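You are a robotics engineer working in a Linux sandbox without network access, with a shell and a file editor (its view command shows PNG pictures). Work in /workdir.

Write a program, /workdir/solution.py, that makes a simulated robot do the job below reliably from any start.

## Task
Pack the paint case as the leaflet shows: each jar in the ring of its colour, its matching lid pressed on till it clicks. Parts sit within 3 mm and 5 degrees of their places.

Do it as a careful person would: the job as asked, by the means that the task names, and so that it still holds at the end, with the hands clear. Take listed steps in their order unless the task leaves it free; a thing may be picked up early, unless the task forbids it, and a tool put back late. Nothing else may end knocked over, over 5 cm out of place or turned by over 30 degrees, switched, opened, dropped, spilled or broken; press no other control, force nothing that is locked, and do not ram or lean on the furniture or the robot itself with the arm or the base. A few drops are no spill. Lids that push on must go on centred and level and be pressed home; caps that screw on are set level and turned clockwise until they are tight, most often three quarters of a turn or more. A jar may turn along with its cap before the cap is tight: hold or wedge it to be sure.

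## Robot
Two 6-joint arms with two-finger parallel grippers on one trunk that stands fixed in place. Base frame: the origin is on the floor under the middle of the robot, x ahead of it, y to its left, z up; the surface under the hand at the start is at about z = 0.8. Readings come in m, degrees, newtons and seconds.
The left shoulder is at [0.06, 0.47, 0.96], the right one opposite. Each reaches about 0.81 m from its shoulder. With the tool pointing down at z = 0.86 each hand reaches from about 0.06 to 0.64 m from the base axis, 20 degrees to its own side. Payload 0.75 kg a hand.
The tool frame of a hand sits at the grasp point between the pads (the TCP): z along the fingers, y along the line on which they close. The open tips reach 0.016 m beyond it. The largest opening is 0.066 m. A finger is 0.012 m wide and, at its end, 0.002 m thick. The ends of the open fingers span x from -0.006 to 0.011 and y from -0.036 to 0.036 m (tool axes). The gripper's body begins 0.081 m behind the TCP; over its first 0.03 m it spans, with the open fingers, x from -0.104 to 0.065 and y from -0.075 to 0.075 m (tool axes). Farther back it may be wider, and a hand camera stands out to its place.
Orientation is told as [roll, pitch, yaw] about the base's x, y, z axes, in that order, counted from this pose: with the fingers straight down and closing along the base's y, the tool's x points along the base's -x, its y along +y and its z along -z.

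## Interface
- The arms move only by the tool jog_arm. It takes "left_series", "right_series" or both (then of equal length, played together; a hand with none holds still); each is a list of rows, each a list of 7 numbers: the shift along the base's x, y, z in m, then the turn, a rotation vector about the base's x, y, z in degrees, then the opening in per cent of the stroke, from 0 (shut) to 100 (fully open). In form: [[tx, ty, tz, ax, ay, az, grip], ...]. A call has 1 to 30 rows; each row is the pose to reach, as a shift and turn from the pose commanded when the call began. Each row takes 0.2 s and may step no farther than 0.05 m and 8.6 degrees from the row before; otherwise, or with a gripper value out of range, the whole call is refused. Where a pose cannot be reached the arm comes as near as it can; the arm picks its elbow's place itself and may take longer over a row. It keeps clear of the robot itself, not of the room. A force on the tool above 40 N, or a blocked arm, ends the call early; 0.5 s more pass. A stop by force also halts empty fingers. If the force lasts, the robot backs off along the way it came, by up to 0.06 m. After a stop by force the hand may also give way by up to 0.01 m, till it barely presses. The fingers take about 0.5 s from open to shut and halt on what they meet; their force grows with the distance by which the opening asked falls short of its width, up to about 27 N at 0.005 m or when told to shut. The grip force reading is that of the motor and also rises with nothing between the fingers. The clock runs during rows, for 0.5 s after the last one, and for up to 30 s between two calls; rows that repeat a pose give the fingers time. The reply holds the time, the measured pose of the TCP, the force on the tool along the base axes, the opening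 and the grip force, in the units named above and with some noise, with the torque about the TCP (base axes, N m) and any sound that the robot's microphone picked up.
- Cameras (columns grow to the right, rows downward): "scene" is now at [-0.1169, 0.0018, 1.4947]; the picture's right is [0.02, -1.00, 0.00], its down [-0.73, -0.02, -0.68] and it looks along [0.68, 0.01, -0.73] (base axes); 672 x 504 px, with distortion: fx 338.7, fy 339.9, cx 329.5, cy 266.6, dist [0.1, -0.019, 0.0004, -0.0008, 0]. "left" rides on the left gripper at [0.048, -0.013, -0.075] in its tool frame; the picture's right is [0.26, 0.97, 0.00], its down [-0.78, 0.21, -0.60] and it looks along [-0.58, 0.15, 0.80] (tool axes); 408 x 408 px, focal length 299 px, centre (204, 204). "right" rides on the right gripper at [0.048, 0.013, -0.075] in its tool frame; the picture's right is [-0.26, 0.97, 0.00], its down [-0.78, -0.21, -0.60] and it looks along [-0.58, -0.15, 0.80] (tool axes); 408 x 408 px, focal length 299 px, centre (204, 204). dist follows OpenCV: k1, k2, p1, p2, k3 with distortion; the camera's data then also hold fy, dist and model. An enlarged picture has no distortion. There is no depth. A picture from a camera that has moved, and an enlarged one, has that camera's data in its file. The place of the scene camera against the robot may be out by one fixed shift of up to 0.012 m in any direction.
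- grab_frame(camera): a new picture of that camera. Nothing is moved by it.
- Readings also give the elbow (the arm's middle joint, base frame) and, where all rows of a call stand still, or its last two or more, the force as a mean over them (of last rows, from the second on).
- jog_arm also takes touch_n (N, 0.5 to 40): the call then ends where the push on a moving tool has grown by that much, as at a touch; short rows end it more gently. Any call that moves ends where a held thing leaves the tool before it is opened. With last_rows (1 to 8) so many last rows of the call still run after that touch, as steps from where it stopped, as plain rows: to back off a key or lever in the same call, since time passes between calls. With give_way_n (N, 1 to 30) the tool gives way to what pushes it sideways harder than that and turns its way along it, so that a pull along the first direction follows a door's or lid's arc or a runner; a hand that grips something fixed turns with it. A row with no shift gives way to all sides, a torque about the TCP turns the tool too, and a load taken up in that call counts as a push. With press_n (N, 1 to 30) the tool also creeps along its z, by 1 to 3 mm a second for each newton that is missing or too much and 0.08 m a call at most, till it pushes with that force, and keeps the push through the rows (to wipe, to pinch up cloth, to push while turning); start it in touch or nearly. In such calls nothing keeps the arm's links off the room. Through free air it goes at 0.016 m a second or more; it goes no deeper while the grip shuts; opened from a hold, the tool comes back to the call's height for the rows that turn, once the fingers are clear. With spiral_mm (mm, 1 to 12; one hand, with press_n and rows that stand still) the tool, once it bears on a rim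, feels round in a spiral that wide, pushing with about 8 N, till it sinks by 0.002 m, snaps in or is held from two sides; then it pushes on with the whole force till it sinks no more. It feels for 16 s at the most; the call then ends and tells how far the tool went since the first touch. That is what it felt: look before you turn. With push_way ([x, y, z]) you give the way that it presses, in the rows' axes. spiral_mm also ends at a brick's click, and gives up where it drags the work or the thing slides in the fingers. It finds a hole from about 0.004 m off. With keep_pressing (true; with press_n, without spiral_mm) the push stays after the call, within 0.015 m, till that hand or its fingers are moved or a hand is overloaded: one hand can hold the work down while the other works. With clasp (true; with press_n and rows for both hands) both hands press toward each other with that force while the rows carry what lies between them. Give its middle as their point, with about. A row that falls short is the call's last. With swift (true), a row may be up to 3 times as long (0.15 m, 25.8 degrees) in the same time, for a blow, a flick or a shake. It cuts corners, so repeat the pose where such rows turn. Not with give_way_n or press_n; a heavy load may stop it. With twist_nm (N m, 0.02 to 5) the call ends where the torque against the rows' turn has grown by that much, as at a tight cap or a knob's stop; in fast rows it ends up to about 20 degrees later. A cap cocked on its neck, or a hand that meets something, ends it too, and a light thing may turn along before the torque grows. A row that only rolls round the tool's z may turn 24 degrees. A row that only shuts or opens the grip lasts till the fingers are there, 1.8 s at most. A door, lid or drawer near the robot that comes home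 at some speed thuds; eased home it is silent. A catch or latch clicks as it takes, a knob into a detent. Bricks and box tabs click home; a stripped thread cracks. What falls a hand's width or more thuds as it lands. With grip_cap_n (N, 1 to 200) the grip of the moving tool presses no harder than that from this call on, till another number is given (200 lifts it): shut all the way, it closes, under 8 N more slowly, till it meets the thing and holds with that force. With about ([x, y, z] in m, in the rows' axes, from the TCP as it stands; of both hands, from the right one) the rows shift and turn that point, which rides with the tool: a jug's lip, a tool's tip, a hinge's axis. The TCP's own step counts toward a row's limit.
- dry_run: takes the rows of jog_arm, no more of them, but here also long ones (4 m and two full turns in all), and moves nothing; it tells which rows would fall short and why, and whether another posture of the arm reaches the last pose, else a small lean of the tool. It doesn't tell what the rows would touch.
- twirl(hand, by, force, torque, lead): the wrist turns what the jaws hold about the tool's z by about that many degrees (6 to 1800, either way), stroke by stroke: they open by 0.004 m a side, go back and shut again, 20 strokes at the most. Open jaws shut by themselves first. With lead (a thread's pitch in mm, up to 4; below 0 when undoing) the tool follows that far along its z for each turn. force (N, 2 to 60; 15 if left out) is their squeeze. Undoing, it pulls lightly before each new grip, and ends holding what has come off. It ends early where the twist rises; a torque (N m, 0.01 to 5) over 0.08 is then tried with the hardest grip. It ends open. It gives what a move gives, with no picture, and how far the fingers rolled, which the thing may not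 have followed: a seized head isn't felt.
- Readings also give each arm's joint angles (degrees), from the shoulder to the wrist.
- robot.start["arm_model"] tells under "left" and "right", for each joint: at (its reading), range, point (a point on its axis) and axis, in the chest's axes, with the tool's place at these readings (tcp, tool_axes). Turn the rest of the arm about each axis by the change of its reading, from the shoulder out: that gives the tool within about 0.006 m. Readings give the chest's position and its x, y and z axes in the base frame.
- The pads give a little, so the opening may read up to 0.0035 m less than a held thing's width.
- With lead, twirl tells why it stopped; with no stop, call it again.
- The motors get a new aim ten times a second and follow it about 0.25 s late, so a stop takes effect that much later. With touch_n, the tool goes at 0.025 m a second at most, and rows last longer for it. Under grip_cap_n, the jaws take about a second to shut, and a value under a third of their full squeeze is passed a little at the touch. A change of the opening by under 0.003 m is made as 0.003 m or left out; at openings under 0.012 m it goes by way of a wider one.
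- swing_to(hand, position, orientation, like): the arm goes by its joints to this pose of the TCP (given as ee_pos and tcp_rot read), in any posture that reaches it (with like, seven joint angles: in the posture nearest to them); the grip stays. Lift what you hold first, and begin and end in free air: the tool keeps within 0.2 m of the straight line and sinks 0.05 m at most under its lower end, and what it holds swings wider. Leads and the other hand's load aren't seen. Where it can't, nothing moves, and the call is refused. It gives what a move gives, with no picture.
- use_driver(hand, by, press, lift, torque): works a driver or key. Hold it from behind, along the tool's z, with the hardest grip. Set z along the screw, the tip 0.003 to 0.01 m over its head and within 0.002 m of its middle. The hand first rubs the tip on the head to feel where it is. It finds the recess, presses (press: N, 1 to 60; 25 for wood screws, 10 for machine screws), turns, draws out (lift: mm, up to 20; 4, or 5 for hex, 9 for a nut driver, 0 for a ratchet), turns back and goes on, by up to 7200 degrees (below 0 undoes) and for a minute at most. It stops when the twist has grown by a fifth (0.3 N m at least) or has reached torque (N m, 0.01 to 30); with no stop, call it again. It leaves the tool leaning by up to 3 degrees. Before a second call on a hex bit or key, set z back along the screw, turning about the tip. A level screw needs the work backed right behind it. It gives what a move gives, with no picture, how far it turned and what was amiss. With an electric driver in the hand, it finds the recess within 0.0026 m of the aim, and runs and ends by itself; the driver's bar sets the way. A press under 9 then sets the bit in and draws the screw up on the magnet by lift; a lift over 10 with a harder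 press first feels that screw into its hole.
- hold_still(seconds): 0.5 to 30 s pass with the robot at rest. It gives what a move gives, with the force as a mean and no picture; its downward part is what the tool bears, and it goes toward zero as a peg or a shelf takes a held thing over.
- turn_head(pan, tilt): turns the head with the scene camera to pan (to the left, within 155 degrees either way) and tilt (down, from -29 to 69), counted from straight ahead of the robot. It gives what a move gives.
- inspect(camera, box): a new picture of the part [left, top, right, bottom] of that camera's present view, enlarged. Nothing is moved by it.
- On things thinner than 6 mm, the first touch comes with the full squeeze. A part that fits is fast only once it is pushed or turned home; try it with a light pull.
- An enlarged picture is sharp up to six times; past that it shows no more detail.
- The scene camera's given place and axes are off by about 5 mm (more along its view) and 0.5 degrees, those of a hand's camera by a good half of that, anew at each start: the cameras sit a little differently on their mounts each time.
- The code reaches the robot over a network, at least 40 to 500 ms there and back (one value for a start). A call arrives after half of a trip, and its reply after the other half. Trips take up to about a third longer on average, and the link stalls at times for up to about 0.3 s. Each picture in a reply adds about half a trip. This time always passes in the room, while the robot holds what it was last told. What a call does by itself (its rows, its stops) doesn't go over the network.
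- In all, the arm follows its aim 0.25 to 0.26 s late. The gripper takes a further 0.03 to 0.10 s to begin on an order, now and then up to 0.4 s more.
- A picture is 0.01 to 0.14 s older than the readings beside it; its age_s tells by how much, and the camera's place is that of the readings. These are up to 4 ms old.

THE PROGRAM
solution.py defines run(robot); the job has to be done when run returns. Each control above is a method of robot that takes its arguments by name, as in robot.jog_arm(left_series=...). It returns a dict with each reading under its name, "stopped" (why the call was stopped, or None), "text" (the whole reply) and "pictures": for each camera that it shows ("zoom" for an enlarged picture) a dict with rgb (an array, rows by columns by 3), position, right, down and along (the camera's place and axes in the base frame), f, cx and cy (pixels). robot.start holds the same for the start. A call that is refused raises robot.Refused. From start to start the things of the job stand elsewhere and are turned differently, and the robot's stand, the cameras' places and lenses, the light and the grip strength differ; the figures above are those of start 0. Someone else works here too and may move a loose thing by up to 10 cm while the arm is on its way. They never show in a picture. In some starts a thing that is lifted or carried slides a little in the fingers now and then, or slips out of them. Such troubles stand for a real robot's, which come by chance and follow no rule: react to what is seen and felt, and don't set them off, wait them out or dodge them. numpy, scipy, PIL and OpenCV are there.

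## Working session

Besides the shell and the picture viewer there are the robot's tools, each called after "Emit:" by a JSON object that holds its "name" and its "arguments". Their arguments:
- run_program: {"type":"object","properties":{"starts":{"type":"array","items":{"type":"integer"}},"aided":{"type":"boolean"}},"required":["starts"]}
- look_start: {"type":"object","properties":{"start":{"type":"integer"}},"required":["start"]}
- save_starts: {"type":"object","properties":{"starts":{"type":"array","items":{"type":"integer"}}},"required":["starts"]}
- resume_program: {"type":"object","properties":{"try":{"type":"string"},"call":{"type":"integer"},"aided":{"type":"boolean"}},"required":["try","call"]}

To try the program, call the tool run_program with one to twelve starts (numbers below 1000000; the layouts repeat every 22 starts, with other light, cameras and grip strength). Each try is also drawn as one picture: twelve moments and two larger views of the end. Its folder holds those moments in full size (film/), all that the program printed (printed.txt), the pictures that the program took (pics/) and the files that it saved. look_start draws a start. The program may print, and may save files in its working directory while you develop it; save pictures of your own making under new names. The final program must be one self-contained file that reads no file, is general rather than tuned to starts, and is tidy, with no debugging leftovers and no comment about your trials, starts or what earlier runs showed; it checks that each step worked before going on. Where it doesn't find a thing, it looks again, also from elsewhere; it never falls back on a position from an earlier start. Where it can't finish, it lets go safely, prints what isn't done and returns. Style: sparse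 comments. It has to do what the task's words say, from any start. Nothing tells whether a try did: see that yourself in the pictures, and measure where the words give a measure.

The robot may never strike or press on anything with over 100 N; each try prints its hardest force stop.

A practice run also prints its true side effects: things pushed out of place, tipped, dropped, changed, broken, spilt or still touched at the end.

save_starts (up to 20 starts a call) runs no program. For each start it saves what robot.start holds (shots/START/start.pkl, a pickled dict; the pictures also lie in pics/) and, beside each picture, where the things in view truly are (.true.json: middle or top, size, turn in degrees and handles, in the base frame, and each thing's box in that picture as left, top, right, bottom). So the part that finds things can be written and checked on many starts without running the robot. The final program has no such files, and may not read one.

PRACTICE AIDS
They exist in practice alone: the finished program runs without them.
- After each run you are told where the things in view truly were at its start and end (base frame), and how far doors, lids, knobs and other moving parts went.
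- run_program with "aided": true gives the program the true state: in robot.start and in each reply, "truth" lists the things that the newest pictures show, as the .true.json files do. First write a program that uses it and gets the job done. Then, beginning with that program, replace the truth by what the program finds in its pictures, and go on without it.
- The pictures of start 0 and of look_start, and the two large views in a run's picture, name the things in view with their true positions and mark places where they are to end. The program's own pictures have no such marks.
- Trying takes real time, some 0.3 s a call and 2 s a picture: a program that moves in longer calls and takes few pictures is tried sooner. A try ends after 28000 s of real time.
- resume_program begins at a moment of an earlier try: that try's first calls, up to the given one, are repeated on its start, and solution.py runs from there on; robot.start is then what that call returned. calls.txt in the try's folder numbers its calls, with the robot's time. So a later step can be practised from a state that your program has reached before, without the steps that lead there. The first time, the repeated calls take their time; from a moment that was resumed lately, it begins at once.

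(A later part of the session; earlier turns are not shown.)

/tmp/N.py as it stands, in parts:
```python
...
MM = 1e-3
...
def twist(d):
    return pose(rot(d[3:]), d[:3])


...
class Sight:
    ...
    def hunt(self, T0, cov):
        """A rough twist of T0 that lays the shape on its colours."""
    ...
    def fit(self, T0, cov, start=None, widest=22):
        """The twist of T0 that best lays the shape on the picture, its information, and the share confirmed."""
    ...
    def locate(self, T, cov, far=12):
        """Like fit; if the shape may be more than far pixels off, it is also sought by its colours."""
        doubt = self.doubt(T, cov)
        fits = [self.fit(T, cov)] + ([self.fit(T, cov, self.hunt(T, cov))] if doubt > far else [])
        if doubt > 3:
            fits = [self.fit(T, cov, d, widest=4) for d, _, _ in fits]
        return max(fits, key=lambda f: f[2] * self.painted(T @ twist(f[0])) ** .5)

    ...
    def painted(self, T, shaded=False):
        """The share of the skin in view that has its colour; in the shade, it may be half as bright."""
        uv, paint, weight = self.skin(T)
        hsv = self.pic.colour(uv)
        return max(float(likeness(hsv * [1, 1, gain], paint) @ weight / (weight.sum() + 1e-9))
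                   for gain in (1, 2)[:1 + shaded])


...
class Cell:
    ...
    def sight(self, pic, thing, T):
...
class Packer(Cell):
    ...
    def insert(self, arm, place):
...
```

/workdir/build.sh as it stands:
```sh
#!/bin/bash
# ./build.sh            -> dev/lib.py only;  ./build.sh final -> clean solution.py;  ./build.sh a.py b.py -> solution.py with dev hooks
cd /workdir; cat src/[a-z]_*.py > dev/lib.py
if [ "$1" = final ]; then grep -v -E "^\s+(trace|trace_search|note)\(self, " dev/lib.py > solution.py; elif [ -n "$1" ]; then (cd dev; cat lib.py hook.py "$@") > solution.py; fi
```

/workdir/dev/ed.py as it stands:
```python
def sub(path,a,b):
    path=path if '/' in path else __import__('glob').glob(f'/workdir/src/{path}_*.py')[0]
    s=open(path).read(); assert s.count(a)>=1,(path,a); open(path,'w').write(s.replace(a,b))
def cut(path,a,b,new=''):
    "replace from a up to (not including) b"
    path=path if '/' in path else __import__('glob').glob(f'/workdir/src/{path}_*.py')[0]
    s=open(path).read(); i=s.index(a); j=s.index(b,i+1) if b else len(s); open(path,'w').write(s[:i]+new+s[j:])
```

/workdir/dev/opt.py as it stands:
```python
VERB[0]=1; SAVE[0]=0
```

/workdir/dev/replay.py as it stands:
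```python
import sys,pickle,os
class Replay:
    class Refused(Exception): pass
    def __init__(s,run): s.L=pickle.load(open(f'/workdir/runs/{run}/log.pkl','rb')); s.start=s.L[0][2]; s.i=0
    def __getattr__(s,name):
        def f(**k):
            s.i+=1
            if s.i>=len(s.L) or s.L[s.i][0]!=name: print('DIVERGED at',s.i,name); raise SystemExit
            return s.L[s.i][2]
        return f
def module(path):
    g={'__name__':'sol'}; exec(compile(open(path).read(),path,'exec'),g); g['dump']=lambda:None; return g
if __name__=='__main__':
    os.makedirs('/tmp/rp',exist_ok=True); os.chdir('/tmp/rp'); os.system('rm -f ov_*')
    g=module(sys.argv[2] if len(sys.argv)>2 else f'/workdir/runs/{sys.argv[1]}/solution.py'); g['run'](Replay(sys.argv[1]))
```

```bash
cd /workdir; cat src/j_job*
```

```text
# ---------------------------------------------------------------- the job

STEPS = [['pale divider'], ['dark divider'], ['muller'], ['bottle'], ['cup'], ['soap'],
         [c + ' jar' for c in RINGS], [c + ' lid' for c in RINGS]]
LID_SEAT = 37
# Heights above its place at which a part can catch on the way down, in mm.
CATCHES = {'pale divider': [RIM - FLOOR], 'dark divider': [40, RIM - FLOOR, 20], 'tool': [40],
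           'jar': [INSERT - FLOOR], 'lid': [46 - LID_SEAT]}


class Lost(Trouble):
    """A thing is not where it was believed to be."""


class Aim:
    """Where to try next to get a thing in, given where it has caught so far."""
    GRID = np.mgrid[-16:17, -16:17].reshape(2, -1).T * .25 * MM

    def __init__(self, place, play):
        self.place, self.play, self.drift = place, play, np.zeros(2)
        away = np.hypot(*self.GRID.T) / MM
        self.odds = np.exp(-away ** 2) + .15 * np.exp(-(away / 2.5) ** 2)

    def at(self, height):
        return shifted(self.place(), np.r_[self.GRID[self.odds.argmax()] - self.drift, height])

    def missed(self, B):
        miss = (B - self.place())[:2, 3]
        self.drift = np.clip(self.drift + .3 * (miss - self.GRID[self.odds.argmax()]), -MM, MM)
        self.odds = self.odds * (1 - .8 * np.exp(-((self.GRID - miss) ** 2).sum(1) / self.play ** 2))


class Packer(Cell):
    def __init__(self, robot):
        super().__init__(robot)
        self.route, self.origin, self.outlook, self.leeway = None, None, 0, 1.9 * MM
        self.mishaps = Trouble, robot.Refused, np.linalg.LinAlgError

    def jar_of(self, thing):
        return [self.things[thing.name.replace('lid', 'jar')]] if thing.kind == 'lid' else []

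    def mate(self, thing):
        """The part in the case that a thing has to fit onto, if any."""
        mates = [self.things['pale divider']] if thing.name == 'dark divider' else self.jar_of(thing)
        return [t for t in mates if t.holder is self.case]

    def goal(self, thing):
        """Where a thing belongs. It goes by its mate, once that stands in the case."""
        word = thing.name.split()[0]
        xy = (CROSSING, 0) if thing.kind == 'divider' else BAYS.get(word) or RINGS[word]
        place = np.r_[xy, FLOOR + LID_SEAT * (thing.kind == 'lid')] * MM
        for mate in self.mate(thing):
            off = carry(mate.value, UP * mate.shape.hi[2] * .9)[:2] - place[:2]
            share, most = (1, 1.2 * MM) if thing.kind == 'lid' else (.7, .6 * MM)
            place[:2] += np.clip(share * off, -most, most)
        return self.case.pose @ pose(rz(np.pi / 2 * (word == 'dark')), place)

    def misfit(self, thing):
        """How far a thing is from its place: sideways, upward and in angle."""
        E = inv(self.goal(thing)) @ thing.pose
        shift = carry(E, thing.shape.middle) - thing.shape.middle
        yaw = wrap(heading(E[:, 0]) * thing.turns) / max(thing.turns, 1)
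        return np.hypot(*shift[:2]), shift[2], np.hypot(tilt(E), yaw)

    def placed(self, thing):
        if not thing.known or thing.holder in self.arms:
            return False
        aside, above, askew = self.misfit(thing)
        if thing.kind == 'lid':
            return aside < 3 * MM and above < 6 * MM and askew < 9 * DEG
        return (aside < (self.leeway if thing.kind == 'tool' else 2.6 * MM)
                and above < (3 if thing.kind == 'divider' else 5) * MM and askew < 4.5 * DEG)

    def done(self, thing):
        if thing.kind == 'lid':
            return thing.fast and thing.known and self.misfit(thing)[0] < 8 * MM
        return thing.fast or self.placed(thing)

    def snap(self, lid, clicked):
        for thing in [lid] + self.jar_of(lid):
            thing.fast = clicked

    # ------------------------------------------------------------ looking

    def begin(self):
        for arm in self.arms:
            self.calibrate(self.picture([self.robot.start['pictures'][arm.name]], arm))
            self.park(arm)
        for tilt_down in (50, 56, 44):
            self.aim_head(0, tilt_down)
            self.survey()
            if self.find_case():
                break
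        else:
            raise Trouble('the case was not found')
        self.balance(self.map)
        self.draw_map(self.map.shots)
        self.take_stock(anew=False)
        for arm in self.arms:
            self.get_bearings(arm)
        for thing in self.things.values():
            if thing.grips and (not thing.known or self.doubtful(thing)):
                self.attempt(self.seek, thing)

    def aim_head(self, pan, tilt_down):
        self.robot.turn_head(pan=pan, tilt=tilt_down)
        self.overview = self.robot.grab_frame(camera='scene')['pictures']['scene']
        self.head.reset(camera_pose(self.overview), spread(8 * MM, .4 * DEG))

    def get_bearings(self, arm):
        """Learns the errors of an arm from views of the case."""
        sightings = 0
        for yaw in (15, 65, 40, -10, 90):
            point = carry(self.case.pose, np.array([-40 + 20 * arm.side, 0, INSERT]) * MM)
            pic = self.view(arm, point, arm.side * yaw * DEG)
            sightings += bool(self.observe(pic, self.case)[0])
            if sightings == 2:
                self.balance(pic)
                return self.park(arm)
        raise Trouble(f'the {arm.name} camera does not show the case')

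    def lose(self, thing):
        """Forgets where a thing is; if it was near its place, it may well be in it."""
        near = gap(thing.pose, self.goal(thing))[0] < .08
        thing.forget()
        thing.hints = [self.goal(thing)] * int(near)

    def doubtful(self, thing):
        return not thing.checked and (not thing.upright or thing.last is not None)

    def seek(self, thing):
        """Looks for a thing with the hands' cameras: where it seems to be, where it was, and along the table."""
        if thing.known:
            thing.hints, thing.holder, thing.known = [thing.pose] + thing.hints, None, False
        stray, spots = self.straying(thing), []
        along = [self.case.pose @ pose(None, (u, v, 0)) for u in (-.27, .25, -.42, .38, 0) for v in (-.06, .07)]
        likely = [B[:2, 3] for B in thing.hints] + ([] if thing.last is None else [thing.last])
        for xy in likely + [B[:2, 3] for B in sorted(along, key=stray)]:
            if all(np.linalg.norm(xy - other) > 50 * MM for other in spots):
                spots.append(xy)
        for xy in spots[:1] + spots:
            arm = self.arms[int(xy[1] < 0)]
            self.park(self.other(arm))
            self.outlook = (self.outlook + 50) % 110
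            if self.search(self.view(arm, np.r_[xy, TABLE + .02], arm.side * (self.outlook - 30) * DEG), thing):
                return
        thing.refuted += [B[:2, 3] for B in thing.hints[:1]]
        raise Lost(f'the {thing.name} was not found')

    def look(self, arm, thing, scene=True):
        """Checks the case and a thing in or over it, with the hand's camera and from above."""
        things = [self.case] + [mate for mate in self.mate(thing) if thing.holder is arm] + [thing]
        self.case.loosen([.2 * MM, .2 * MM, 0], [0, 0, .05 * DEG])
        if thing.holder is arm:
            thing.fade(1, self.slip(thing) * .1 ** 2)
        verdicts = [self.observe(self.hand_picture(arm), *things)]
        if scene or not all(verdicts[0]):
            verdicts.append(self.observe(self.scene_picture(thing.pose[:3, 3], .11), *things))
        if not any(v[0] for v in verdicts):
            raise Lost('the case is not where it was')
        if not any(v[-1] for v in verdicts):
            if thing.holder is not arm:
                self.lose(thing)
            raise Lost(f'the {thing.name} is not to be seen')

    # ------------------------------------------------------------ taking

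    def plan(self, thing):
        terrain = self.terrain(thing, *self.jar_of(thing))
        stops = [(self.goal(thing), 0)]
        route = Route(self.arms, thing, stops, terrain)
        held = thing.holder in self.arms
        if (route.next_stop(thing.holder) if held else route.start())[0] > RELAY + 1:
            if not held:
                self.survey()
            spots = self.spare_spots(thing, terrain, tilt(thing.pose) > 40 * DEG)
            route = Route(self.arms, thing, stops + spots, terrain)
        return route

    def spare_spots(self, thing, terrain, lying):
        """Poses on free wood in which a thing can be set down for a while, each with its cost."""
        if thing.kind == 'divider':
            return []
        reach = thing.shape.hi[0] + (12 if lying else 8) * MM
        u, v = np.mgrid[-.5:.51:.02, -.135:.1:.015].reshape(2, -1)
        outside = (abs(u) > .17 + reach) | (abs(v) > .085 + reach)
        rim = reach * np.array([rz(a)[0] for a in np.arange(12) * np.pi / 6])
        free = [(self.roughness(X[:2], reach + 6 * MM) + 2 * (terrain.far[terrain.cell(X + rim)] > 0).mean(), X[:2])
                for X in carry(self.case.pose, np.c_[u, v, 0 * u][outside])
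                if not terrain.wide[terrain.cell(X + rim)].any()]
        spots = []
        for rough, xy in sorted(free, key=lambda f: f[0]):
            if rough < 1 and all(np.linalg.norm(xy - other) > 45 * MM for _, other in spots):
                spots.append((rough, xy))
        turns = [rz(heading(self.case.pose[:, 0]) + k * np.pi / 6) for k in range(3 if thing.turns else 1)]
        turns += [rz(k * np.pi / 4) @ ry(np.pi / 2) for k in range(8 * lying)]
        return [(resting(thing.shape, R, xy, TABLE), RELAY + rough) for rough, xy in spots[:30] for R in turns]

    def sight_for_grasp(self, arm, thing, number):
        """Sees a thing with the hand's camera and gives the tool's pose for a grasp of it."""
        pic = self.hand_picture(arm)
        near = [t for t in self.known(thing) if t.grips and not t.holder and gap(t.pose, thing.pose)[0] < .075]
        thing.fade(1, self.slip(thing) * .2 ** 2)
        if not self.observe(pic, thing, *near)[0]:
            thing.shunned.append(arm.pose)
            thing.forget(refuted=not thing.checked)
            raise Lost(f'the {thing.name} is not where it was')
        if thing.upright:
            pivot = pose(None, thing.shape.middle * (1.8 if thing.kind == 'divider' else 1))
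            thing.value = thing.value @ pivot @ pose(aligning(UP, thing.pose[2, :3])) @ inv(pivot)
        costs, tools = rate(arm, thing, thing.pose, TAKE, self.terrain(thing, *self.jar_of(thing)))
        turns = np.array([gap(T, arm.pose)[1] for T in tools[number]])
        spin = np.argmin(costs[number] + 3 * turns)
        if costs[number, spin] > NEVER or turns[spin] > 45 * DEG:
            raise Trouble(f'the {thing.name} has to be taken in another way')
        return tools[number, spin]

    def fetch(self, thing):
        self.route = self.plan(thing)
        cost, arm, number = self.route.start()
        grasp = thing.grips[number]
        note(self, 'fetch', thing, arm, cost, grasp)
        if cost > 2 * CROWDED and not thing.checked:
            return self.seek(thing)
        if cost > BLOCKED:
            thing.forget(refuted=True)
            raise Lost(f'the {thing.name} is out of reach')
        self.park(self.other(arm))
        costs, tools = rate(arm, thing, thing.pose, TAKE, self.route.terrain)
        arm.grip = min(grasp.width + 2 * TAKE, OPEN)
        self.hover(arm, backed(tools[number, costs[number].argmin()], 60 * MM))
        arm.straight(backed(self.sight_for_grasp(arm, thing, number), 28 * MM))
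        T = self.sight_for_grasp(arm, thing, number)
        for short in (18, 6):
            arm.straight(backed(T, short * MM), 5 * MM)
        arm.straight(T, 2 * MM, free=False)
        note(self, 'grasp', thing, arm, T)
        if (T - arm.pose)[:3, 3] @ T[:3, 2] > 5.5 * MM:
            thing.bumps.append(carry(arm.pose, hand_points(arm.width)[:16]))
            thing.loosen(2 * MM, 3 * DEG)
            raise Trouble(f'something is in the way of the fingers at the {thing.name}')
        arm.squeeze(grasp.width - 10 * MM)
        if abs(arm.width + 1.2 * MM - grasp.width) > 3 * MM:
            arm.squeeze(grasp.width + 2 * TAKE)
            thing.shunned.append(T)
            thing.loosen(3 * MM, 5 * DEG)
            raise Trouble(f'the fingers did not close well on the {thing.name}')
        self.origin = T @ inv(grasp.tool)
        overhung = not thing.holder and self.route.terrain.far[self.route.terrain.cell(T[:3, 3])] > TABLE + .098
        thing.put(self.origin, spread(1 * MM, 1.2 * DEG), arm)
        arm.load, arm.hold, thing.handled, thing.fast = thing, arm.width, True, False
        arm.anchor(arm.slack)
        arm.straight(raised(backed(arm.pose, 30 * MM), 15 * MM) if overhung else raised(arm.pose, 45 * MM), 5 * MM)
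        self.check_hold(arm)
        thing.bumps = []
        thing.fade(1, self.slip(thing) * .3 ** 2)
        self.observe(self.hand_picture(arm), thing)

    def check_hold(self, arm):
        thing = arm.load
        if arm.width < max(arm.hold - 6 * MM, arm.grip + 1.5 * MM):
            arm.load = None
            self.lose(thing)
            raise Lost(f'the {thing.name} has slipped from the fingers')

    # ------------------------------------------------------------ putting

    def deliver(self, arm):
        thing = arm.load
        cost, stop, spin = self.route.next_stop(arm)
        if cost > NEVER or stop == 0 and cost > RELAY + 2:
            self.route = self.plan(thing)
            cost, stop, spin = self.route.next_stop(arm)
        note(self, 'deliver', thing, arm, cost, stop)
        if cost > NEVER:
            self.set_down(arm, self.origin)
            raise Trouble(f'the {thing.name} has to be taken in another way')
        if stop == 0:
            self.insert(arm, lambda: self.goal(thing) @ spin)
        else:
            self.set_down(arm, self.route.stops[stop][0] @ spin)

    def carry_to(self, arm, B, step=2.5 * MM, free=False):
        """Moves the held thing straight to a pose; returns how far above that it stays."""
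        arm.straight(B @ inv(arm.load.value), step, free)
        self.check_hold(arm)
        return arm.load.pose[2, 3] - B[2, 3]

    def arrive(self, arm, B):
        arm.follow(arm.run_up(B @ inv(arm.load.value), -UP, 8 * MM))
        self.check_hold(arm)

    def set_down(self, arm, B, doubt=BOARD + 4 * MM):
        thing = arm.load
        self.travel(arm, raised(B, doubt + 18 * MM) @ inv(thing.value))
        self.check_hold(arm)
        self.observe(self.hand_picture(arm), self.case, thing)
        self.observe(self.scene_picture(thing.pose[:3, 3], .11), thing)
        self.arrive(arm, raised(B, doubt + 3 * MM))
        self.sink(arm, lambda: B, doubt)
        self.release(arm, None)
        if not self.observe(self.hand_picture(arm), thing)[0]:
            thing.forget()
            thing.hints = [B]
            raise Lost(f'the {thing.name} has not stayed where it was set down')

    def insert(self, arm, place):
        thing = arm.load
        aim = Aim(place, (.9 if thing.kind == 'divider' else 1.3) * MM)
        catches = np.array(CATCHES.get(thing.name) or CATCHES[thing.kind]) * MM
        self.travel(arm, aim.at(catches[0] + 14 * MM) @ inv(thing.value))
        self.check_hold(arm)
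        self.look(arm, thing)
        arm.clicked = False
        for attempt in range(12):
            self.arrive(arm, aim.at(catches[0] + 4 * MM))
            if thing.kind == 'divider' or attempt % 2 == 0:
                self.look(arm, thing)
            if self.enter(arm, aim, catches):
                break
            self.carry_to(arm, raised(thing.pose, catches[0] + 6 * MM - self.misfit(thing)[1]), 4 * MM)
        else:
            thing.shunned.append(arm.pose)
            raise Trouble(f'the {thing.name} does not go in')
        if thing.kind == 'lid':
            self.press(arm, 3, lambda: self.misfit(thing)[1])
        elif thing.kind == 'tool':
            self.centre(arm, place)
        else:
            self.sink(arm, place)
        self.release(arm, self.case)
        if thing.kind == 'lid':
            thing.put(raised(place(), 1.5 * MM), spread([.7 * MM, .7 * MM, 1.5 * MM], 2 * DEG), self.case)
            self.snap(thing, arm.clicked)
        elif thing.kind == 'tool':
            B = thing.pose
            standing = pose(aligning(B[:3, 2], UP) @ B[:3, :3], np.r_[B[:2, 3], place()[2, 3]])
            thing.put(standing, spread([1.3 * MM, 1.3 * MM, .3 * MM], [.3 * DEG, .3 * DEG, 1.5 * DEG]), self.case)
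        self.look(arm, thing, scene=False)
        note(self, 'placed', thing, arm)

    def enter(self, arm, aim, catches):
        """Lowers the held thing gently past each edge on which it can catch; tells if it got by them all."""
        thing = arm.load
        self.arrive(arm, aim.at(catches[0] + 3 * MM))
        note(self, 'ready', thing, arm)
        for number, catch in enumerate(catches):
            # The dark divider's last catch is the notch; a miss there says nothing about the grooves.
            aim, tries = (copy.copy(aim), 6) if number == 2 else (aim, 1)
            for again in range(tries):
                if again or self.misfit(thing)[1] > catch + 7 * MM:
                    self.carry_to(arm, aim.at(catch + 3 * MM), free=True)
                stuck = self.carry_to(arm, aim.at(catch - 3.5 * MM)) > 2 * MM
                note(self, 'peck', thing, arm, catch, stuck)
                if not stuck or arm.clicked:
                    break
                aim.missed(thing.pose)
            else:
                return False
            if thing.kind == 'divider' and catch < 30 * MM:
                thing.fade(1, self.slip(thing) * .2 ** 2)
                self.look(arm, thing)
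                ends = carry(thing.pose, np.outer([-1, 1], [thing.shape.hi[0], 0, 0]))[:, 2]
                note(self, 'ends', thing, arm, ends - aim.at(catch)[2, 3])
                if ends.max() > aim.at(catch)[2, 3] - 1 * MM:
                    return False
        return True

    def sink(self, arm, place, doubt=4 * MM):
        """Lowers the held thing until it stands on ground that is no more than doubt above its place."""
        thing = arm.load
        target = height = thing.pose[2, 3] - place()[2, 3]
        while True:
            target = max(target - 14 * MM, doubt - MM) if target > doubt + MM else target - 3 * MM
            lag, before = self.carry_to(arm, raised(place(), target)), height
            height = target + lag
            borne = lag > 1.2 * MM and (height < 1.5 * MM or before - height < .8 * MM)
            if height < doubt and borne or height < -5 * MM:
                break
            if lag > 10 * MM:
                raise Trouble(f'the {thing.name} is caught on the way down')
            if thing.kind == 'tool' and height > doubt + 3 * MM and before - height > 3 * MM:
                arm.anchor(arm.slack)
                target = height
        note(self, 'sunk', thing, arm)

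    def centre(self, arm, place):
        """Sets a tool down until it stands in the middle of its compartment."""
        thing, drift = arm.load, np.zeros(3)
        for tolerance in np.array([1, 1.1, 1.2, 1.4, 1.6, np.inf]) * MM:
            self.sink(arm, lambda: shifted(place(), -drift))
            if self.misfit(thing)[0] < tolerance:
                return
            drift[:2] += .4 * (thing.pose - place())[:2, 3]
            for height in (5, 4):
                self.carry_to(arm, shifted(raised(place(), height * MM), -drift), free=True)

    def press(self, arm, most, above):
        """Pushes a lid straight down, harder and harder until it clicks, and eases off again."""
        start, lead, relaxed = arm.pose, np.zeros(6), arm.give(1)
        for force in range(3, most + 1, 4):
            if arm.clicked or above() < -3.5 * MM:
                break
            upright = arm.solve(raised(start, arm.pose[2, 3] - start[2, 3]))[0]
            lead += .6 * (upright - arm.q)
            aim = upright + lead + arm.give(force)
            reply = arm.jog([(arm.aim + aim) / 2, aim])
            note(self, 'press', arm.load, arm, force, above(), start, reply)
            if reply['stopped']:
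                return
        aim = arm.q + relaxed
        arm.jog([arm.aim + (aim - arm.aim) * k / 3 for k in (1, 2, 3)])
        arm.slack = relaxed

    def press_home(self, lid):
        """Presses a lid that lies on its jar with the shut fingertips."""
        top = carry(lid.pose, UP * lid.shape.hi[2])
        turns = [pointing(yaw, lean) for yaw in np.arange(24) * np.pi / 12 for lean in np.arange(5) * 11 * DEG]
        tools = np.array([pose(R, top - R @ FINGERTIP) for R in turns])
        terrain = self.terrain(lid, *self.jar_of(lid))
        costs = np.array([ease(arm, tools, 0, terrain, TABLE) for arm in self.arms]) + reluctance(lid, tools)
        a, k = np.unravel_index(costs.argmin(), costs.shape)
        arm, R = self.arms[a], turns[k]
        self.park(self.other(arm))
        arm.grip = 0
        self.hover(arm, raised(tools[k], 25 * MM))
        self.look(arm, lid)
        T = pose(R, carry(lid.pose, UP * lid.shape.hi[2]) - R @ FINGERTIP)
        for _ in range(2):
            arm.follow(arm.run_up(raised(T, 5 * MM), -UP, 8 * MM))
        arm.clicked = False
        arm.straight(raised(T, -1 * MM), 2 * MM, free=False)
        self.press(arm, 39, lambda: arm.pose[2, 3] - T[2, 3] + 4 * MM)
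        arm.straight(raised(arm.pose, 30 * MM), 6 * MM)
        self.snap(lid, arm.clicked)
        lid.loosen(1 * MM, 2 * DEG)
        self.look(arm, lid)
        note(self, 'pressed', lid, arm)
        if not lid.fast:
            lid.shunned.append(T)
            raise Trouble(f'the {lid.name} has not clicked')

    def release(self, arm, holder):
        thing = arm.load
        thing.put(thing.pose, spread(1 * MM, 1.5 * DEG), holder)
        arm.load, thing.checked = None, True
        arm.squeeze(arm.width + 2 * LET_GO + 1.5 * MM)
        arm.anchor(arm.slack)
        arm.straight(raised(backed(arm.pose, 20 * MM), 30 * MM), 6 * MM)

    # ------------------------------------------------------------ the whole

    def attempt(self, step, *arguments):
        """Takes a step. If it goes wrong, gets the hands clear, looks at the table if need be, and gives False."""
        try:
            step(*arguments)
            return True
        except self.mishaps as trouble:
            print(trouble)
            lost = isinstance(trouble, Lost)
        for arm in self.arms:
            try:
                if arm.pose[2, 3] < TABLE + .12:
                    arm.anchor(0 * arm.slack)
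                    arm.straight(raised(arm.pose, 50 * MM), 6 * MM)
                if arm.load:
                    self.check_hold(arm)
            except self.mishaps:
                lost = True
        try:
            if lost:
                self.take_stock()
        except self.mishaps as trouble:
            print(trouble)
        return False

    def advance(self, thing):
        if not self.case.known:
            self.take_stock()
        elif thing.holder in self.arms:
            self.deliver(thing.holder)
        elif not thing.known or self.doubtful(thing):
            self.seek(thing)
        elif self.placed(thing):
            self.press_home(thing)
        else:
            self.fetch(thing)

    def pack(self, thing):
        troubles = 0
        for _ in range(24):
            if self.done(thing) or troubles > 6:
                break
            troubles += (not self.attempt(self.advance, thing)) * (1 if thing.known else 2)
        for doubt in (12, 45, 90):
            if thing.holder in self.arms:
                self.attempt(self.set_down, thing.holder, self.origin, doubt * MM)

    def easiest(self, things):
        """Of things that may go in any order: one with room around it, far places first."""
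        def rank(thing):
            if not thing.known:
                return 2, 0
            route = Route(self.arms, thing, [(self.goal(thing), 0)], self.terrain(thing, *self.jar_of(thing)))
            picks = min(rate(arm, thing, thing.pose, TAKE, route.terrain)[0].min() for arm in self.arms)
            return int(picks > CROWDED or tilt(thing.pose) > 40 * DEG), -route.held.min()
        return min(things, key=rank) if len(things) > 1 else things[0]

    def pack_all(self):
        for step in STEPS:
            things = [self.things[name] for name in step]
            things = [t for t in things if all(self.done(jar) for jar in self.jar_of(t))]
            while things := [t for t in things if not self.done(t)]:
                thing = self.easiest(things)
                self.pack(thing)
                things.remove(thing)
                if thing.kind == 'divider':
                    thing.fast = self.done(thing)
                if thing.holder in self.arms or thing.kind == 'divider' and not thing.fast:
                    return
            if step == ['soap']:
                self.attempt(self.review)
                for thing in self.things.values():
                    if thing.kind == 'tool' and thing.holder is self.case:
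                        self.pack(thing)
                self.leeway = 2.7 * MM

    def review(self):
        """Looks over all that is in the case, from above and with a hand's camera."""
        for arm in self.arms:
            self.park(arm)
        packed = [t for t in self.known() if t.holder is self.case and (t.kind == 'lid' or not t.fast)]
        for thing in packed:
            thing.loosen([.6 * MM, .6 * MM, .3 * MM], [.4 * DEG, .4 * DEG, .6 * DEG])
        self.case.loosen([1 * MM, 1 * MM, 0], [0, 0, .3 * DEG])
        verdicts = [self.observe(self.scene_picture(raised(self.case.pose, .03)[:3, 3], .19), self.case, *packed)]
        for arm, u in zip(self.arms, (-62, CROSSING)):
            point = carry(self.case.pose, np.array([u, 0, RIM]) * MM)
            if any(gap(t.pose, pose(None, point))[0] < .08 for t in packed):
                verdicts.append(self.observe(self.view(arm, point, arm.side * 30 * DEG), self.case, *packed))
                self.park(arm)
        for thing, *seen in list(zip([self.case] + packed, *verdicts))[1:]:
            note(self, 'review', thing, self.arms[0])
            if False in seen and True not in seen:
                self.lose(thing)

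    def undone(self):
        return [name for step in STEPS for name in step if not self.done(self.things[name])]

    def work(self):
        self.begin()
        for _ in range(3):
            self.pack_all()
            if any(arm.load for arm in self.arms):
                break
            self.attempt(self.review)
            if not self.undone():
                break


def run(robot):
    packer = Packer(robot)
    for step in [packer.work] + [functools.partial(packer.park, arm) for arm in packer.arms]:
        try:
            step()
        except packer.mishaps as trouble:
            print(trouble)
    print('Not done: ' + ', '.join(packer.undone()) if packer.undone() else 'The case is packed.')
```

```bash
cd /workdir; cat src/e_belief* src/f_arm* src/h_plan*
```

```text
# ---------------------------------------------------------------- what is believed

class Belief:
    """One Kalman filter over the errors of the cameras, the arms and the things, six numbers each."""
    SIZE = 6 * 32

    def __init__(self):
        self.P = np.zeros((self.SIZE, self.SIZE))
        self.parts = []

    def origin(self):
        return np.eye(4), np.zeros((6, self.SIZE))

    def relate(self, eye, body):
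        """The pose of one frame in another, and how its twist depends on the errors."""
        H = adjoint(inv(body[0])) @ (body[1] - eye[1])
        return inv(eye[0]) @ body[0], H, H @ self.P @ H.T + 1e-12 * np.eye(6)

    def learn(self, H, S, d, info, floor):
        blur = np.linalg.inv(np.eye(6) + info @ floor)
        prior = np.linalg.inv(S)
        after = np.linalg.inv(prior + blur @ info)
        K = self.P @ H.T @ prior
        change = K @ after @ blur @ (prior + info) @ d
        self.P -= K @ (S - after) @ K.T
        self.P = (self.P + self.P.T) / 2
        for part in self.parts:
            part.value = part.value @ twist(change[part.span])


class Part:
    """An uncertain pose within a belief. A frame is a pose with its Jacobian."""

    def __init__(self, belief, value, cov):
        self.belief, self.span = belief, slice(6 * len(belief.parts), 6 * len(belief.parts) + 6)
        belief.parts.append(self)
        self.value = None
        self.reset(value, cov)

    def fade(self, keep, cov):
        P = self.belief.P
        P[self.span] *= keep
        P[:, self.span] *= keep
        P[self.span, self.span] += cov

    def reset(self, value, cov):
        self.value = value
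        self.fade(0, cov)

    def loosen(self, shift, turn):
        self.fade(1, spread(shift, turn))

    def after(self, frame):
        T, J = frame[0] @ self.value, frame[1].copy()
        J[:, self.span] += adjoint(T)
        return T, J


class Thing(Part):
    """A loose thing. Its pose is kept relative to its holder: a hand, the case, or nothing."""

    def __init__(self, belief, name, shape, turns=0, grips=()):
        super().__init__(belief, None, np.zeros((6, 6)))
        self.name, self.shape, self.grips, self.turns = name, shape, grips, turns
        self.kind = name.split()[-1] if ' ' in name else 'tool' if grips else name
        self.value, self.holder, self.known = np.eye(4), None, False
        self.checked, self.handled, self.fast = False, False, False
        self.last, self.hints, self.refuted, self.shunned, self.bumps = None, [], [], [], []

    def frame(self):
        return self.after(self.holder.frame() if self.holder else self.belief.origin())

    @property
    def pose(self):
        return (self.holder.pose if self.holder else np.eye(4)) @ self.value

    @property
    def upright(self):
        return tilt(self.pose) < (15 if self.kind == 'divider' else 6) * DEG

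    def put(self, T, cov, holder=None):
        self.holder, self.known = holder, True
        self.reset(inv(holder.pose) @ T if holder else T, cov)

    def forget(self, refuted=False):
        self.last, self.hints, self.holder, self.known = self.pose[:2, 3], [], None, False
        if refuted:
            self.refuted.append(self.last)


# ---------------------------------------------------------------- arms

DOWN = np.diag([-1.0, 1.0, -1.0])
RANGES = np.array([(-175, 175), (-104, 70), (2, 178), (-175, 175), (-105, 126), (-175, 175)]) * DEG
UPPER, FORE, WRIST = np.hypot(.06, .3), .3, .1997
CROOK = np.arctan2(.06, .3)
STRETCH = .597
OPEN = .066
STIFFNESS = np.array([43, 265, 227, 22, 37, 10])
FLEX = spread(.4 * MM, .2 * DEG)


def pointing(yaw, lean=0.0):
    return rz(yaw) @ ry(-lean) @ DOWN


def chain(side, q):
    """The frames of the six joints and the tool's."""
    steps = ((rz(side * q[0]), (.06, -.47 * side, .96)), (ry(q[1]), (0, 0, 0)), (ry(q[2]), (.06, 0, .3)),
             (rz(side * q[3]), (0, 0, FORE)), (ry(q[4]), (0, 0, 0)), (rz(side * q[5]), (0, 0, 0)),
             (None, (0, 0, WRIST)))
    return list(itertools.accumulate((pose(*step) for step in steps), np.matmul))


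def solve(side, T):
    """Joint angles for tool poses, elbow up and wrist bent down, and the span from shoulder to wrist."""
    R = T[..., :3, :3]
    x, y, h = np.moveaxis(T[..., :3, 3] - WRIST * R[..., 2] - (.06, -.47 * side, .96), -1, 0)
    waist, span = np.arctan2(y, x), np.sqrt(x ** 2 + y ** 2 + h ** 2)
    reach = np.minimum(span, STRETCH + .006)
    bend = np.arccos(np.clip((reach ** 2 - UPPER ** 2 - FORE ** 2) / (2 * UPPER * FORE), -1, 1))
    upper = np.arccos(np.clip(h / reach, -1, 1)) - np.arctan2(FORE * np.sin(bend), UPPER + FORE * np.cos(bend))
    cw, sw, cp, sp = np.cos(waist), np.sin(waist), np.cos(upper + bend), np.sin(upper + bend)
    back = np.stack([cw * cp, sw * cp, -sp, -sw, cw, 0 * cw, cw * sp, sw * sp, cp], -1).reshape(R.shape)
    M = back @ R
    return np.stack([side * waist, upper - CROOK, bend + CROOK, side * np.arctan2(M[..., 1, 2], M[..., 0, 2]),
                     np.arccos(np.clip(M[..., 2, 2], -1, 1)), side * np.arctan2(M[..., 2, 1], -M[..., 2, 0])], -1), span


class Arm:
    """One arm. Joint angles are as read; poses are where the tool is believed truly to be."""

    def __init__(self, robot, name, belief):
        self.robot, self.name, self.belief = robot, name, belief
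        self.side = -1 if name == 'left' else 1
        self.base = Part(belief, np.eye(4), spread(1 * MM, .1 * DEG))
        self.errors = Part(belief, np.eye(4), spread(1.5 * DEG, 1.5 * DEG))
        self.flex = Part(belief, np.eye(4), FLEX)
        self.q, self.width, self.grip = None, OPEN, OPEN
        self.load, self.hold, self.clicked = None, None, False
        self.read(robot.start)
        mount = inv(chain(self.side, self.q)[-1]) @ camera_pose(robot.start['pictures'][name])
        self.mount = Part(belief, mount, spread(np.array([2, 2, 4]) * MM, .3 * DEG))
        self.band = np.array([.07, .75, .35, .15, .14, .05]) * DEG
        self.slack, self.aim = np.zeros(6), self.q

    def read(self, reply):
        roll, pitch, yaw = np.array(reply[self.name + '_tcp_rot']) * DEG
        self.width = reply[self.name + '_width']
        self.clicked |= any(sound in reply.get('text', '') for sound in ('snap', 'click'))
        self.note(pose(rz(yaw) @ ry(pitch) @ rx(roll) @ DOWN, reply[self.name + '_ee_pos']))

    def note(self, reading):
        q = solve(self.side, reading)[0]
        if self.q is not None:
            moved = np.linalg.norm(q - self.q) / DEG
            keep = np.exp(-moved / 40)
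            self.flex.value = twist(untwist(self.flex.value) * keep)
            self.flex.fade(keep, FLEX * (1 - keep ** 2))
            self.errors.loosen(.008 * DEG * moved ** .5, .008 * DEG * moved ** .5)
        self.q = q

    def links(self, q):
        return [self.base.value @ F for F in chain(self.side, q + untwist(self.errors.value))]

    def at(self, q):
        return self.links(q)[-1] @ self.flex.value

    @property
    def pose(self):
        return self.at(self.q)

    def frame(self):
        *joints, T = self.links(self.q)
        J = self.base.after(self.belief.origin())[1]
        axes = np.array([F[:3, 1] if i in (1, 2, 4) else F[:3, 2] * self.side for i, F in enumerate(joints)])
        J[:, self.errors.span] = np.c_[np.cross([F[:3, 3] for F in joints], axes), axes].T
        return self.flex.after((T, J))

    def solve(self, T):
        q, span = solve(self.side, inv(self.base.value) @ T @ inv(self.flex.value))
        return q - untwist(self.errors.value), span

    def line(self, A, B, step):
        n = int(np.ceil(max(gap(A, B)[0] / step, gap(A, B)[1] / (200 * step), 1)))
        return list(self.solve(np.array([between(A, B, (k + 1) / n) for k in range(n)]))[0])

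    def jog(self, aims):
        """Commands joint angles, a row each; returns the reply of the last call made."""
        reply = None
        for first in range(0, len(aims), 30):
            start, rows = chain(self.side, self.aim)[-1], []
            for q in aims[first:first + 30]:
                T = chain(self.side, q)[-1]
                rows.append(np.r_[T[:3, 3] - start[:3, 3], rotvec(T[:3, :3] @ start[:3, :3].T) / DEG,
                                  np.clip(100 * self.grip / OPEN, 0, 100)].tolist())
            reply = self.robot.jog_arm(**{self.name + '_series': rows})
            self.aim = q
            self.read(reply)
            if reply['stopped']:
                self.anchor(0 * self.slack)
                break
        return reply

    def anchor(self, slack):
        self.slack, self.aim = slack, self.q + slack

    def follow(self, path, free=True):
        """Leads the joints along a path, each ahead by its friction. In free air, a miss is put down to the aim."""
        aims, last, before = [], self.aim - self.slack, self.aim
        gain = .6 + .4 * ramp(np.linalg.norm(path[-1] - last), 0, 20 * DEG)
        for q in path:
            self.slack = np.clip(self.slack + 8 * (q - last), -self.band, self.band)
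            shift, turn = gap(*(chain(self.side, a)[-1] for a in (before, q + self.slack)))
            n = int(np.ceil(max(shift / .042, turn / (7.5 * DEG), 1)))
            aims += [before + (q + self.slack - before) * (k + 1) / n for k in range(n)]
            last, before = q, aims[-1]
        reply = self.jog(aims)
        if reply['stopped']:
            raise Trouble(f'the {self.name} arm was stopped: {reply["stopped"]}')
        if free:
            self.aim = self.aim + gain * (self.q + self.slack - self.aim)

    def straight(self, T, step=10 * MM, free=True):
        self.follow(self.line(self.at(self.aim - self.slack), T, step), free)

    def run_up(self, T, way, length):
        """A path to a pose along a way, which draws back first so that each joint arrives from a known side."""
        start = shifted(T, -way * length)
        first, q = self.solve(start)[0], self.solve(T)[0]
        sign = np.where(q - first + [0, .1 * DEG, 0, 0, 0, 0] < 0, -1, 1)
        back = first - sign * np.array([.3, .25, .3, .6, .6, .6]) * DEG
        return [back, back, first] + self.line(start, T, max(2.5 * MM, length / 6))

    def give(self, force):
        """How far the joints' aims must lead for the tool to press straight down with this force."""
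        J = self.frame()[1][:, self.errors.span]
        torque = -force * (J[:3] + np.cross(J[3:].T, carry(self.pose, PINCH)).T)[2]
        return torque / STIFFNESS + np.clip(4 * torque / STIFFNESS, -self.band, self.band)

    def squeeze(self, width):
        self.grip = np.clip(width, 0, OPEN)
        self.jog([self.aim] * 2)

    def screens(self, own):
        """The shapes by which the arm hides things, from its own camera or from another."""
        links, T = self.links(self.q), self.pose
        bones = [pose(aligning(UP, unit(links[i + 1][:3, 3] - links[i][:3, 3])), links[i][:3, 3]) for i in (1, 2)]
        return [(finger_shape(self.width), T, -.8 * MM)] + (
            [] if own else [(HAND_SHAPE, T, -3 * MM)] + [(LINK_SHAPE, B, 0) for B in bones])


# ---------------------------------------------------------------- planning

NEVER, BLOCKED, CROWDED, RELAY = 1e3, 70, 6, 3
TAKE, LET_GO = 6 * MM, 4 * MM
LEANS = np.array([0] + [sign * a for a in (8, 16, 24, 32, 40, 48, 56, 70, 80, 90, 100, 112) for sign in (1, -1)]) * DEG


class Terrain:
    """The heights of what stands on the table, widened by three margins."""
    CELL, LAYER, CORNER, CELLS = 2 * MM, 15 * MM, np.array([0, -.9]), np.array([480, 900])

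    def __init__(self, clouds):
        z = np.zeros(self.CELLS, np.float32)
        for X in clouds:
            np.maximum.at(z, self.cell(X), X[:, 2])
        self.tight, self.wide, self.far = (
            cv2.dilate(z, cv2.getStructuringElement(cv2.MORPH_ELLIPSE if n > 3 else cv2.MORPH_RECT, (n, n)))
            for n in (3, 9, 25))

    def cell(self, X):
        ij = ((X[..., :2] - self.CORNER) / self.CELL).astype(int)
        return tuple(np.moveaxis(np.clip(ij, 0, self.CELLS - 1), -1, 0))

    def depth(self):
        """For each layer of height, how far sideways a cell lies inside what stands there."""
        return np.array([cv2.distanceTransform((self.wide > TABLE + k * self.LAYER).astype(np.uint8), cv2.DIST_L2, 3)
                         for k in range(8)]) * self.CELL

    def shortfall(self, X):
        """How much higher these points would have to be to clear all that stands near them."""
        return (np.maximum(self.far[self.cell(X)], TABLE + .03) - X[..., 2]).max()

    def cost(self, T, width, ground):
        """How badly the gripper crowds things at these poses."""
        P = hand_points(width)
        X = P @ T[:, :3, :3].transpose(0, 2, 1) + T[:, None, :3, 3]
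        cell, z, body = self.cell(X), X[..., 2], P[:, 2] < -.065
        hard = np.where(body, self.wide[cell] + 3 * MM, self.tight[cell]) - z
        layer = np.clip((z - TABLE) / self.LAYER, 0, 7).astype(int)
        hard = np.minimum(hard, self.depth[(layer, *cell)] - 5 * MM * ~body)
        soft = np.where(body, self.far[cell] + 12 * MM, self.wide[cell] + 2 * MM) - z
        low = (ground + np.where(body, 12 * MM, 1 * MM) - z).max(1)
        return (ramp(soft.max(1), 0, 10 * MM) * 1.5 + ramp(low, -1.5 * MM, 0) * .3 + (low > 0) * NEVER
                + (hard.max(1) > 0) * (CROWDED + 1000 * hard.max(1)))


def strain(arm, T):
    """How awkward these tool poses are for an arm."""
    q, span = arm.solve(T)
    inside = ((q > RANGES[:, 0] + 5 * DEG) & (q < RANGES[:, 1] - 5 * DEG)).all(-1)
    ok = inside & (span < STRETCH - .002) & (span > .22) & (q[..., 4] > 10 * DEG) & (abs(q[..., 3]) < 130 * DEG)
    lean = np.arccos(np.clip(-T[..., 2, 2], -1, 1))
    return (NEVER * ~ok + 1.5 * ramp(span, .545, STRETCH) ** 2 + 2 * ramp(q[..., 4], 35 * DEG, 10 * DEG) ** 2
            + .3 * (q[..., 5] / np.pi) ** 2 + (q[..., 5] / np.pi) ** 8 + .4 * (lean / (30 * DEG)) ** 2)


def backed(T, distance):
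    return shifted(T, -T[..., :3, 2] * distance)


def spins(thing):
    n = thing.turns or 36
    return np.array([pose(rz(2 * np.pi * k / n)) for k in range(n)])


def levelled(thing, B):
    """A round thing's pose, turned about its axis so that its y lies level."""
    return B if thing.turns or tilt(B) < DEG else B @ pose(rz(heading(B[2])))


def ground_under(thing, B):
    """How high the wood beside a resting thing may be: one that leans does so on a board's edge."""
    return carry(B, thing.shape.cloud)[:, 2].min() + (BOARD - MM if tilt(B) > 7 * DEG else 0)


class Grasp:
    """A way to hold a thing, but for a turn about the thing's axis."""

    def __init__(self, along, height, width, penalty, lean):
        R = pointing(0, lean)
        self.tool = pose(R, np.array([along, 0, height]) * MM - R @ PINCH)
        self.width = width * MM
        self.cost = penalty + .3 * min(abs(lean) / (30 * DEG), 2) ** 2


def ease(arm, T, opening, terrain, ground):
    """The cost of bringing the gripper to each of these poses."""
    cost = np.maximum(strain(arm, T), strain(arm, raised(backed(T, 25 * MM), 20 * MM)) - .5) + 3 * T[..., 2, 1] ** 2
    ok = cost < NEVER
    if ok.any():
        cost[ok] += terrain.cost(T[ok], min(opening, OPEN), ground)
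    return cost


def reluctance(thing, T):
    """The cost of turning the tool in a way that has gone wrong with this thing before."""
    return sum(1.2 * ramp((T[..., :3, :3] * S[:3, :3]).sum((-2, -1)), 2.2, 3) for S in thing.shunned[-3:])


def rate(arm, thing, B, margin, terrain):
    """The cost of each grasp, in each of its spins, of a thing that rests at B; and the tool's poses."""
    tools = levelled(thing, B) @ spins(thing) @ np.array([g.tool for g in thing.grips])[:, None]
    widths, costs = np.array([g.width for g in thing.grips]), np.zeros(tools.shape[:2])
    for width in set(widths):
        costs[widths == width] = ease(arm, tools[widths == width], width + 2 * margin, terrain, ground_under(thing, B))
    return costs + reluctance(thing, tools), tools


class Route:
    """The cheapest way for a thing to the first of some stops; at the others it may be set down and taken anew."""

    def __init__(self, arms, thing, stops, terrain):
        self.arms, self.thing, self.stops, self.terrain = arms, thing, stops, terrain
        self.own = np.array([g.cost for g in thing.grips])
        rates = np.array([[rate(arm, thing, B, LET_GO, terrain)[0].min(1) for arm in arms] for B, _ in stops])
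        tolls = np.array([toll for _, toll in stops])
        self.resting = np.where(np.arange(len(stops)) == 0, 0, np.inf)
        for _ in range(4):
            self.held = (rates + self.resting[:, None, None]).min(0)
            self.resting[1:] = (tolls + (rates + self.own + self.held).min((1, 2)))[1:]

    def start(self):
        """The cost of the whole way from where the thing rests, the arm that takes it and the grasp's number."""
        total = self.own + self.held + [rate(arm, self.thing, self.thing.pose, TAKE, self.terrain)[0].min(1)
                                        for arm in self.arms]
        a, g = np.unravel_index(total.argmin(), total.shape)
        return total.min(), self.arms[a], g

    def next_stop(self, arm):
        """For the thing as it is held: the cost of the rest of the way, the stop's number and the spin."""
        thing = self.thing
        opening, total = arm.width + 2 * LET_GO, np.zeros((len(self.stops), len(spins(thing))))
        for k, (B, _) in enumerate(self.stops):
            T = B @ spins(thing) @ inv(thing.value)
            total[k] = (self.resting[k] + reluctance(thing, T)
                        + ease(arm, T, opening, self.terrain, ground_under(thing, B) - 1.5 * MM))
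        stop, spin = np.unravel_index(total.argmin(), total.shape)
        return total.min(), stop, spins(thing)[spin]
```

```bash
cd /workdir; ./build.sh opt.py; cp solution.py /tmp/N.py; cd dev; (timeout 500 python3 t43.py 033_start551 30 > /tmp/a1.txt 2>&1 &) ; timeout 500 python3 t43.py 027_start324 32; sleep 5; cat /tmp/a1.txt
```

```text
027_start324 pale divider sd [2.49 2.78 2.63 0.57 0.6  1.28] doubt 6.090985235357956 13.428555488632385
    narrow share 0.35 paint 0.83 [ 1.37  2.56  1.77  0.27 -0.02 -0.09] mah 1.1 0.07s
    wide share 0.38 paint 0.80 [ 3.54  2.79  4.54 -1.01 -0.39 -0.17] mah 2.6 0.18s
    w45 share 0.90 paint 0.96 [-0.73 10.49  1.87 -0.62  0.16 -0.18] mah 4.6 0.14s
    y-14 share 0.28 paint 1.00 [-2.75 -5.49 -0.33  0.47 -0.12  0.99] mah 3.0 0.07s
    y-7 share 0.30 paint 0.89 [-2.2  -5.55 -0.7  -0.48 -0.5   8.87] mah 7.4 0.08s
    y7 share 0.90 paint 0.96 [-0.73 10.49  1.87 -0.62  0.16 -0.18] mah 4.6 0.08s
    y14 share 0.90 paint 0.96 [-0.73 10.49  1.87 -0.62  0.16 -0.18] mah 4.6 0.06s
027_start324 dark divider sd [2.38 2.75 2.64 0.56 0.54 0.49] doubt 5.0303632477063545 11.099975283890002
    narrow share 0.33 paint 0.45 [ 3.98 -0.85  2.02 -0.45 -0.54  0.6 ] mah 2.0 0.06s
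    wide share 0.39 paint 0.43 [ 4.31 -2.77 -3.02 -1.02 -1.63  1.07] mah 4.9 0.06s
    w45 share 0.83 paint 0.56 [ 3.51 17.33  9.06 -0.08 -0.94  0.74] mah 6.8 0.08s
033_start551 pale divider sd [2.84 3.1  2.71 0.61 0.72 1.42] doubt 7.616054561966509 15.023226691553
    narrow share 0.31 paint 0.83 [ 2.94  0.68  3.17 -0.19 -0.31 -0.88] mah 1.6 0.14s
    wide share 0.32 paint 0.89 [-5.86 -6.84 -2.44  0.37  1.09  6.07] mah 5.6 0.25s
    w45 share 0.25 paint 0.84 [ 2.53  1.95  0.36 -0.24 -0.14  7.06] mah 5.2 0.26s
    y-14 share 0.25 paint 0.94 [ 0.17 -9.45 -0.66 -0.81  0.54  1.34] mah 3.7 0.16s
    y-7 share 0.32 paint 0.86 [ 0.18 -1.61  3.14  0.31 -0.16  2.35] mah 2.5 0.17s
    y7 share 0.86 paint 0.96 [ 1.29  9.23  2.22 -0.54  1.81 -2.25] mah 4.5 0.10s
    y14 share 0.87 paint 0.93 [ 1.78  9.31  5.15 -0.65 -0.32 -2.13] mah 3.8 0.05s
033_start551 soap sd [2.95 2.84 2.79 0.53 0.67 0.81] doubt 8.523004910402934 17.85635420178366
    narrow share 0.33 paint 0.59 [-2.25  3.63  5.16  0.24  0.01 -1.1 ] mah 2.3 0.07s
    wide share 0.75 paint 0.74 [-12.84   8.     2.01   2.43   2.57  -3.39] mah 7.8 0.41s
    w45 share 0.80 paint 0.75 [-13.3    8.21   1.38   2.45   3.89  -2.43] mah 8.3 0.15s
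033_start551 dark divider sd [2.72 3.07 2.64 0.58 0.74 0.85] doubt 6.137341861186563 12.135561139138597
    narrow share 0.39 paint 0.68 [ 4.42 -0.18  3.4  -0.17  0.45 -0.93] mah 2.6 0.08s
    wide share 0.92 paint 0.87 [ 5.09 17.47  7.57  0.13 -0.75 -0.98] mah 6.3 0.35s
    w45 share 0.92 paint 0.87 [ 5.09 17.47  7.57  0.13 -0.75 -0.98] mah 6.3 0.12s
```

```bash
cd /workdir; cat > /tmp/e1.py <<'EOF'
import sys; sys.path.insert(0,'/workdir/dev')
from ed import sub
sub('d','''    def locate(self, T, cov, far=12):
        """Like fit; if the shape may be more than far pixels off, it is also sought by its colours."""
        doubt = self.doubt(T, cov)
        fits = [self.fit(T, cov)] + ([self.fit(T, cov, self.hunt(T, cov))] if doubt > far else [])
        if doubt > 3:
''','''    def locate(self, T, cov, far=12, asides=()):
        """Like fit; the shape is also sought at shifts along its y and, if it may be far pixels off, by its colours."""
        doubt = self.doubt(T, cov)
        starts = [np.r_[0, y, 0, 0, 0, 0] for y in asides] + ([self.hunt(T, cov)] if doubt > far else [])
        fits = [self.fit(T, cov, start) for start in [None] + starts]
        if doubt > 3:
''')
sub('i','''                wide = sight.locate(T, S + slip)
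''','''                slender = thing.kind == 'divider' and not thing.holder and share < .6
                wide = sight.locate(T, S + slip, asides=np.array([-17, -8, 8, 17] * slender) * MM)
''')
sub('i','''            there = (share > (.5 if familiar else .7)
                     or share > .3 and sight.painted(T @ twist(d), shaded=thing.holder in self.arms) > .28)
''','''            least = .46 if thing.name == 'pale divider' and not thing.holder else .3  # it has the table's colour
            there = (share > (.5 if familiar else .7)
                     or share > least and sight.painted(T @ twist(d), shaded=thing.holder in self.arms) > .28)
''')
EOF
python3 /tmp/e1.py; ./build.sh opt.py; cp solution.py /tmp/N.py; cat dev/at.py; cat dev/replay.py
```

```text
"""replay a run with its own program up to call N and give the packer:  g,P=at(run,N)"""
import sys,os,pickle
from replay import Replay,module
class Stop(BaseException): pass
def at(run,n,src=None,quiet=True,save=0):
    os.makedirs('/tmp/rp',exist_ok=True); os.chdir('/tmp/rp')
    g=module(src or f'/workdir/runs/{run}/solution.py'); g['SAVE'][0]=save
    if quiet: g['print']=lambda *a:None
    R=Replay(run); box={}
    class Cut(Replay):
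        def __init__(s): s.__dict__.update(R.__dict__)
        def __getattr__(s,name):
            f=Replay.__getattr__(s,name)
            def h(**k):
                if s.i>=n: raise Stop
                return f(**k)
            return h
    init=g['Packer'].__init__
    def new(s,robot): box['P']=s; init(s,robot)
    g['Packer'].__init__=new
    try: g['run'](Cut())
    except Stop: pass
    return g,box['P']
import sys,pickle,os
class Replay:
    class Refused(Exception): pass
    def __init__(s,run): s.L=pickle.load(open(f'/workdir/runs/{run}/log.pkl','rb')); s.start=s.L[0][2]; s.i=0
    def __getattr__(s,name):
        def f(**k):
            s.i+=1
            if s.i>=len(s.L) or s.L[s.i][0]!=name: print('DIVERGED at',s.i,name); raise SystemExit
            return s.L[s.i][2]
        return f
def module(path):
    g={'__name__':'sol'}; exec(compile(open(path).read(),path,'exec'),g); g['dump']=lambda:None; return g
if __name__=='__main__':
    os.makedirs('/tmp/rp',exist_ok=True); os.chdir('/tmp/rp'); os.system('rm -f ov_*')
    g=module(sys.argv[2] if len(sys.argv)>2 else f'/workdir/runs/{sys.argv[1]}/solution.py'); g['run'](Replay(sys.argv[1]))
```

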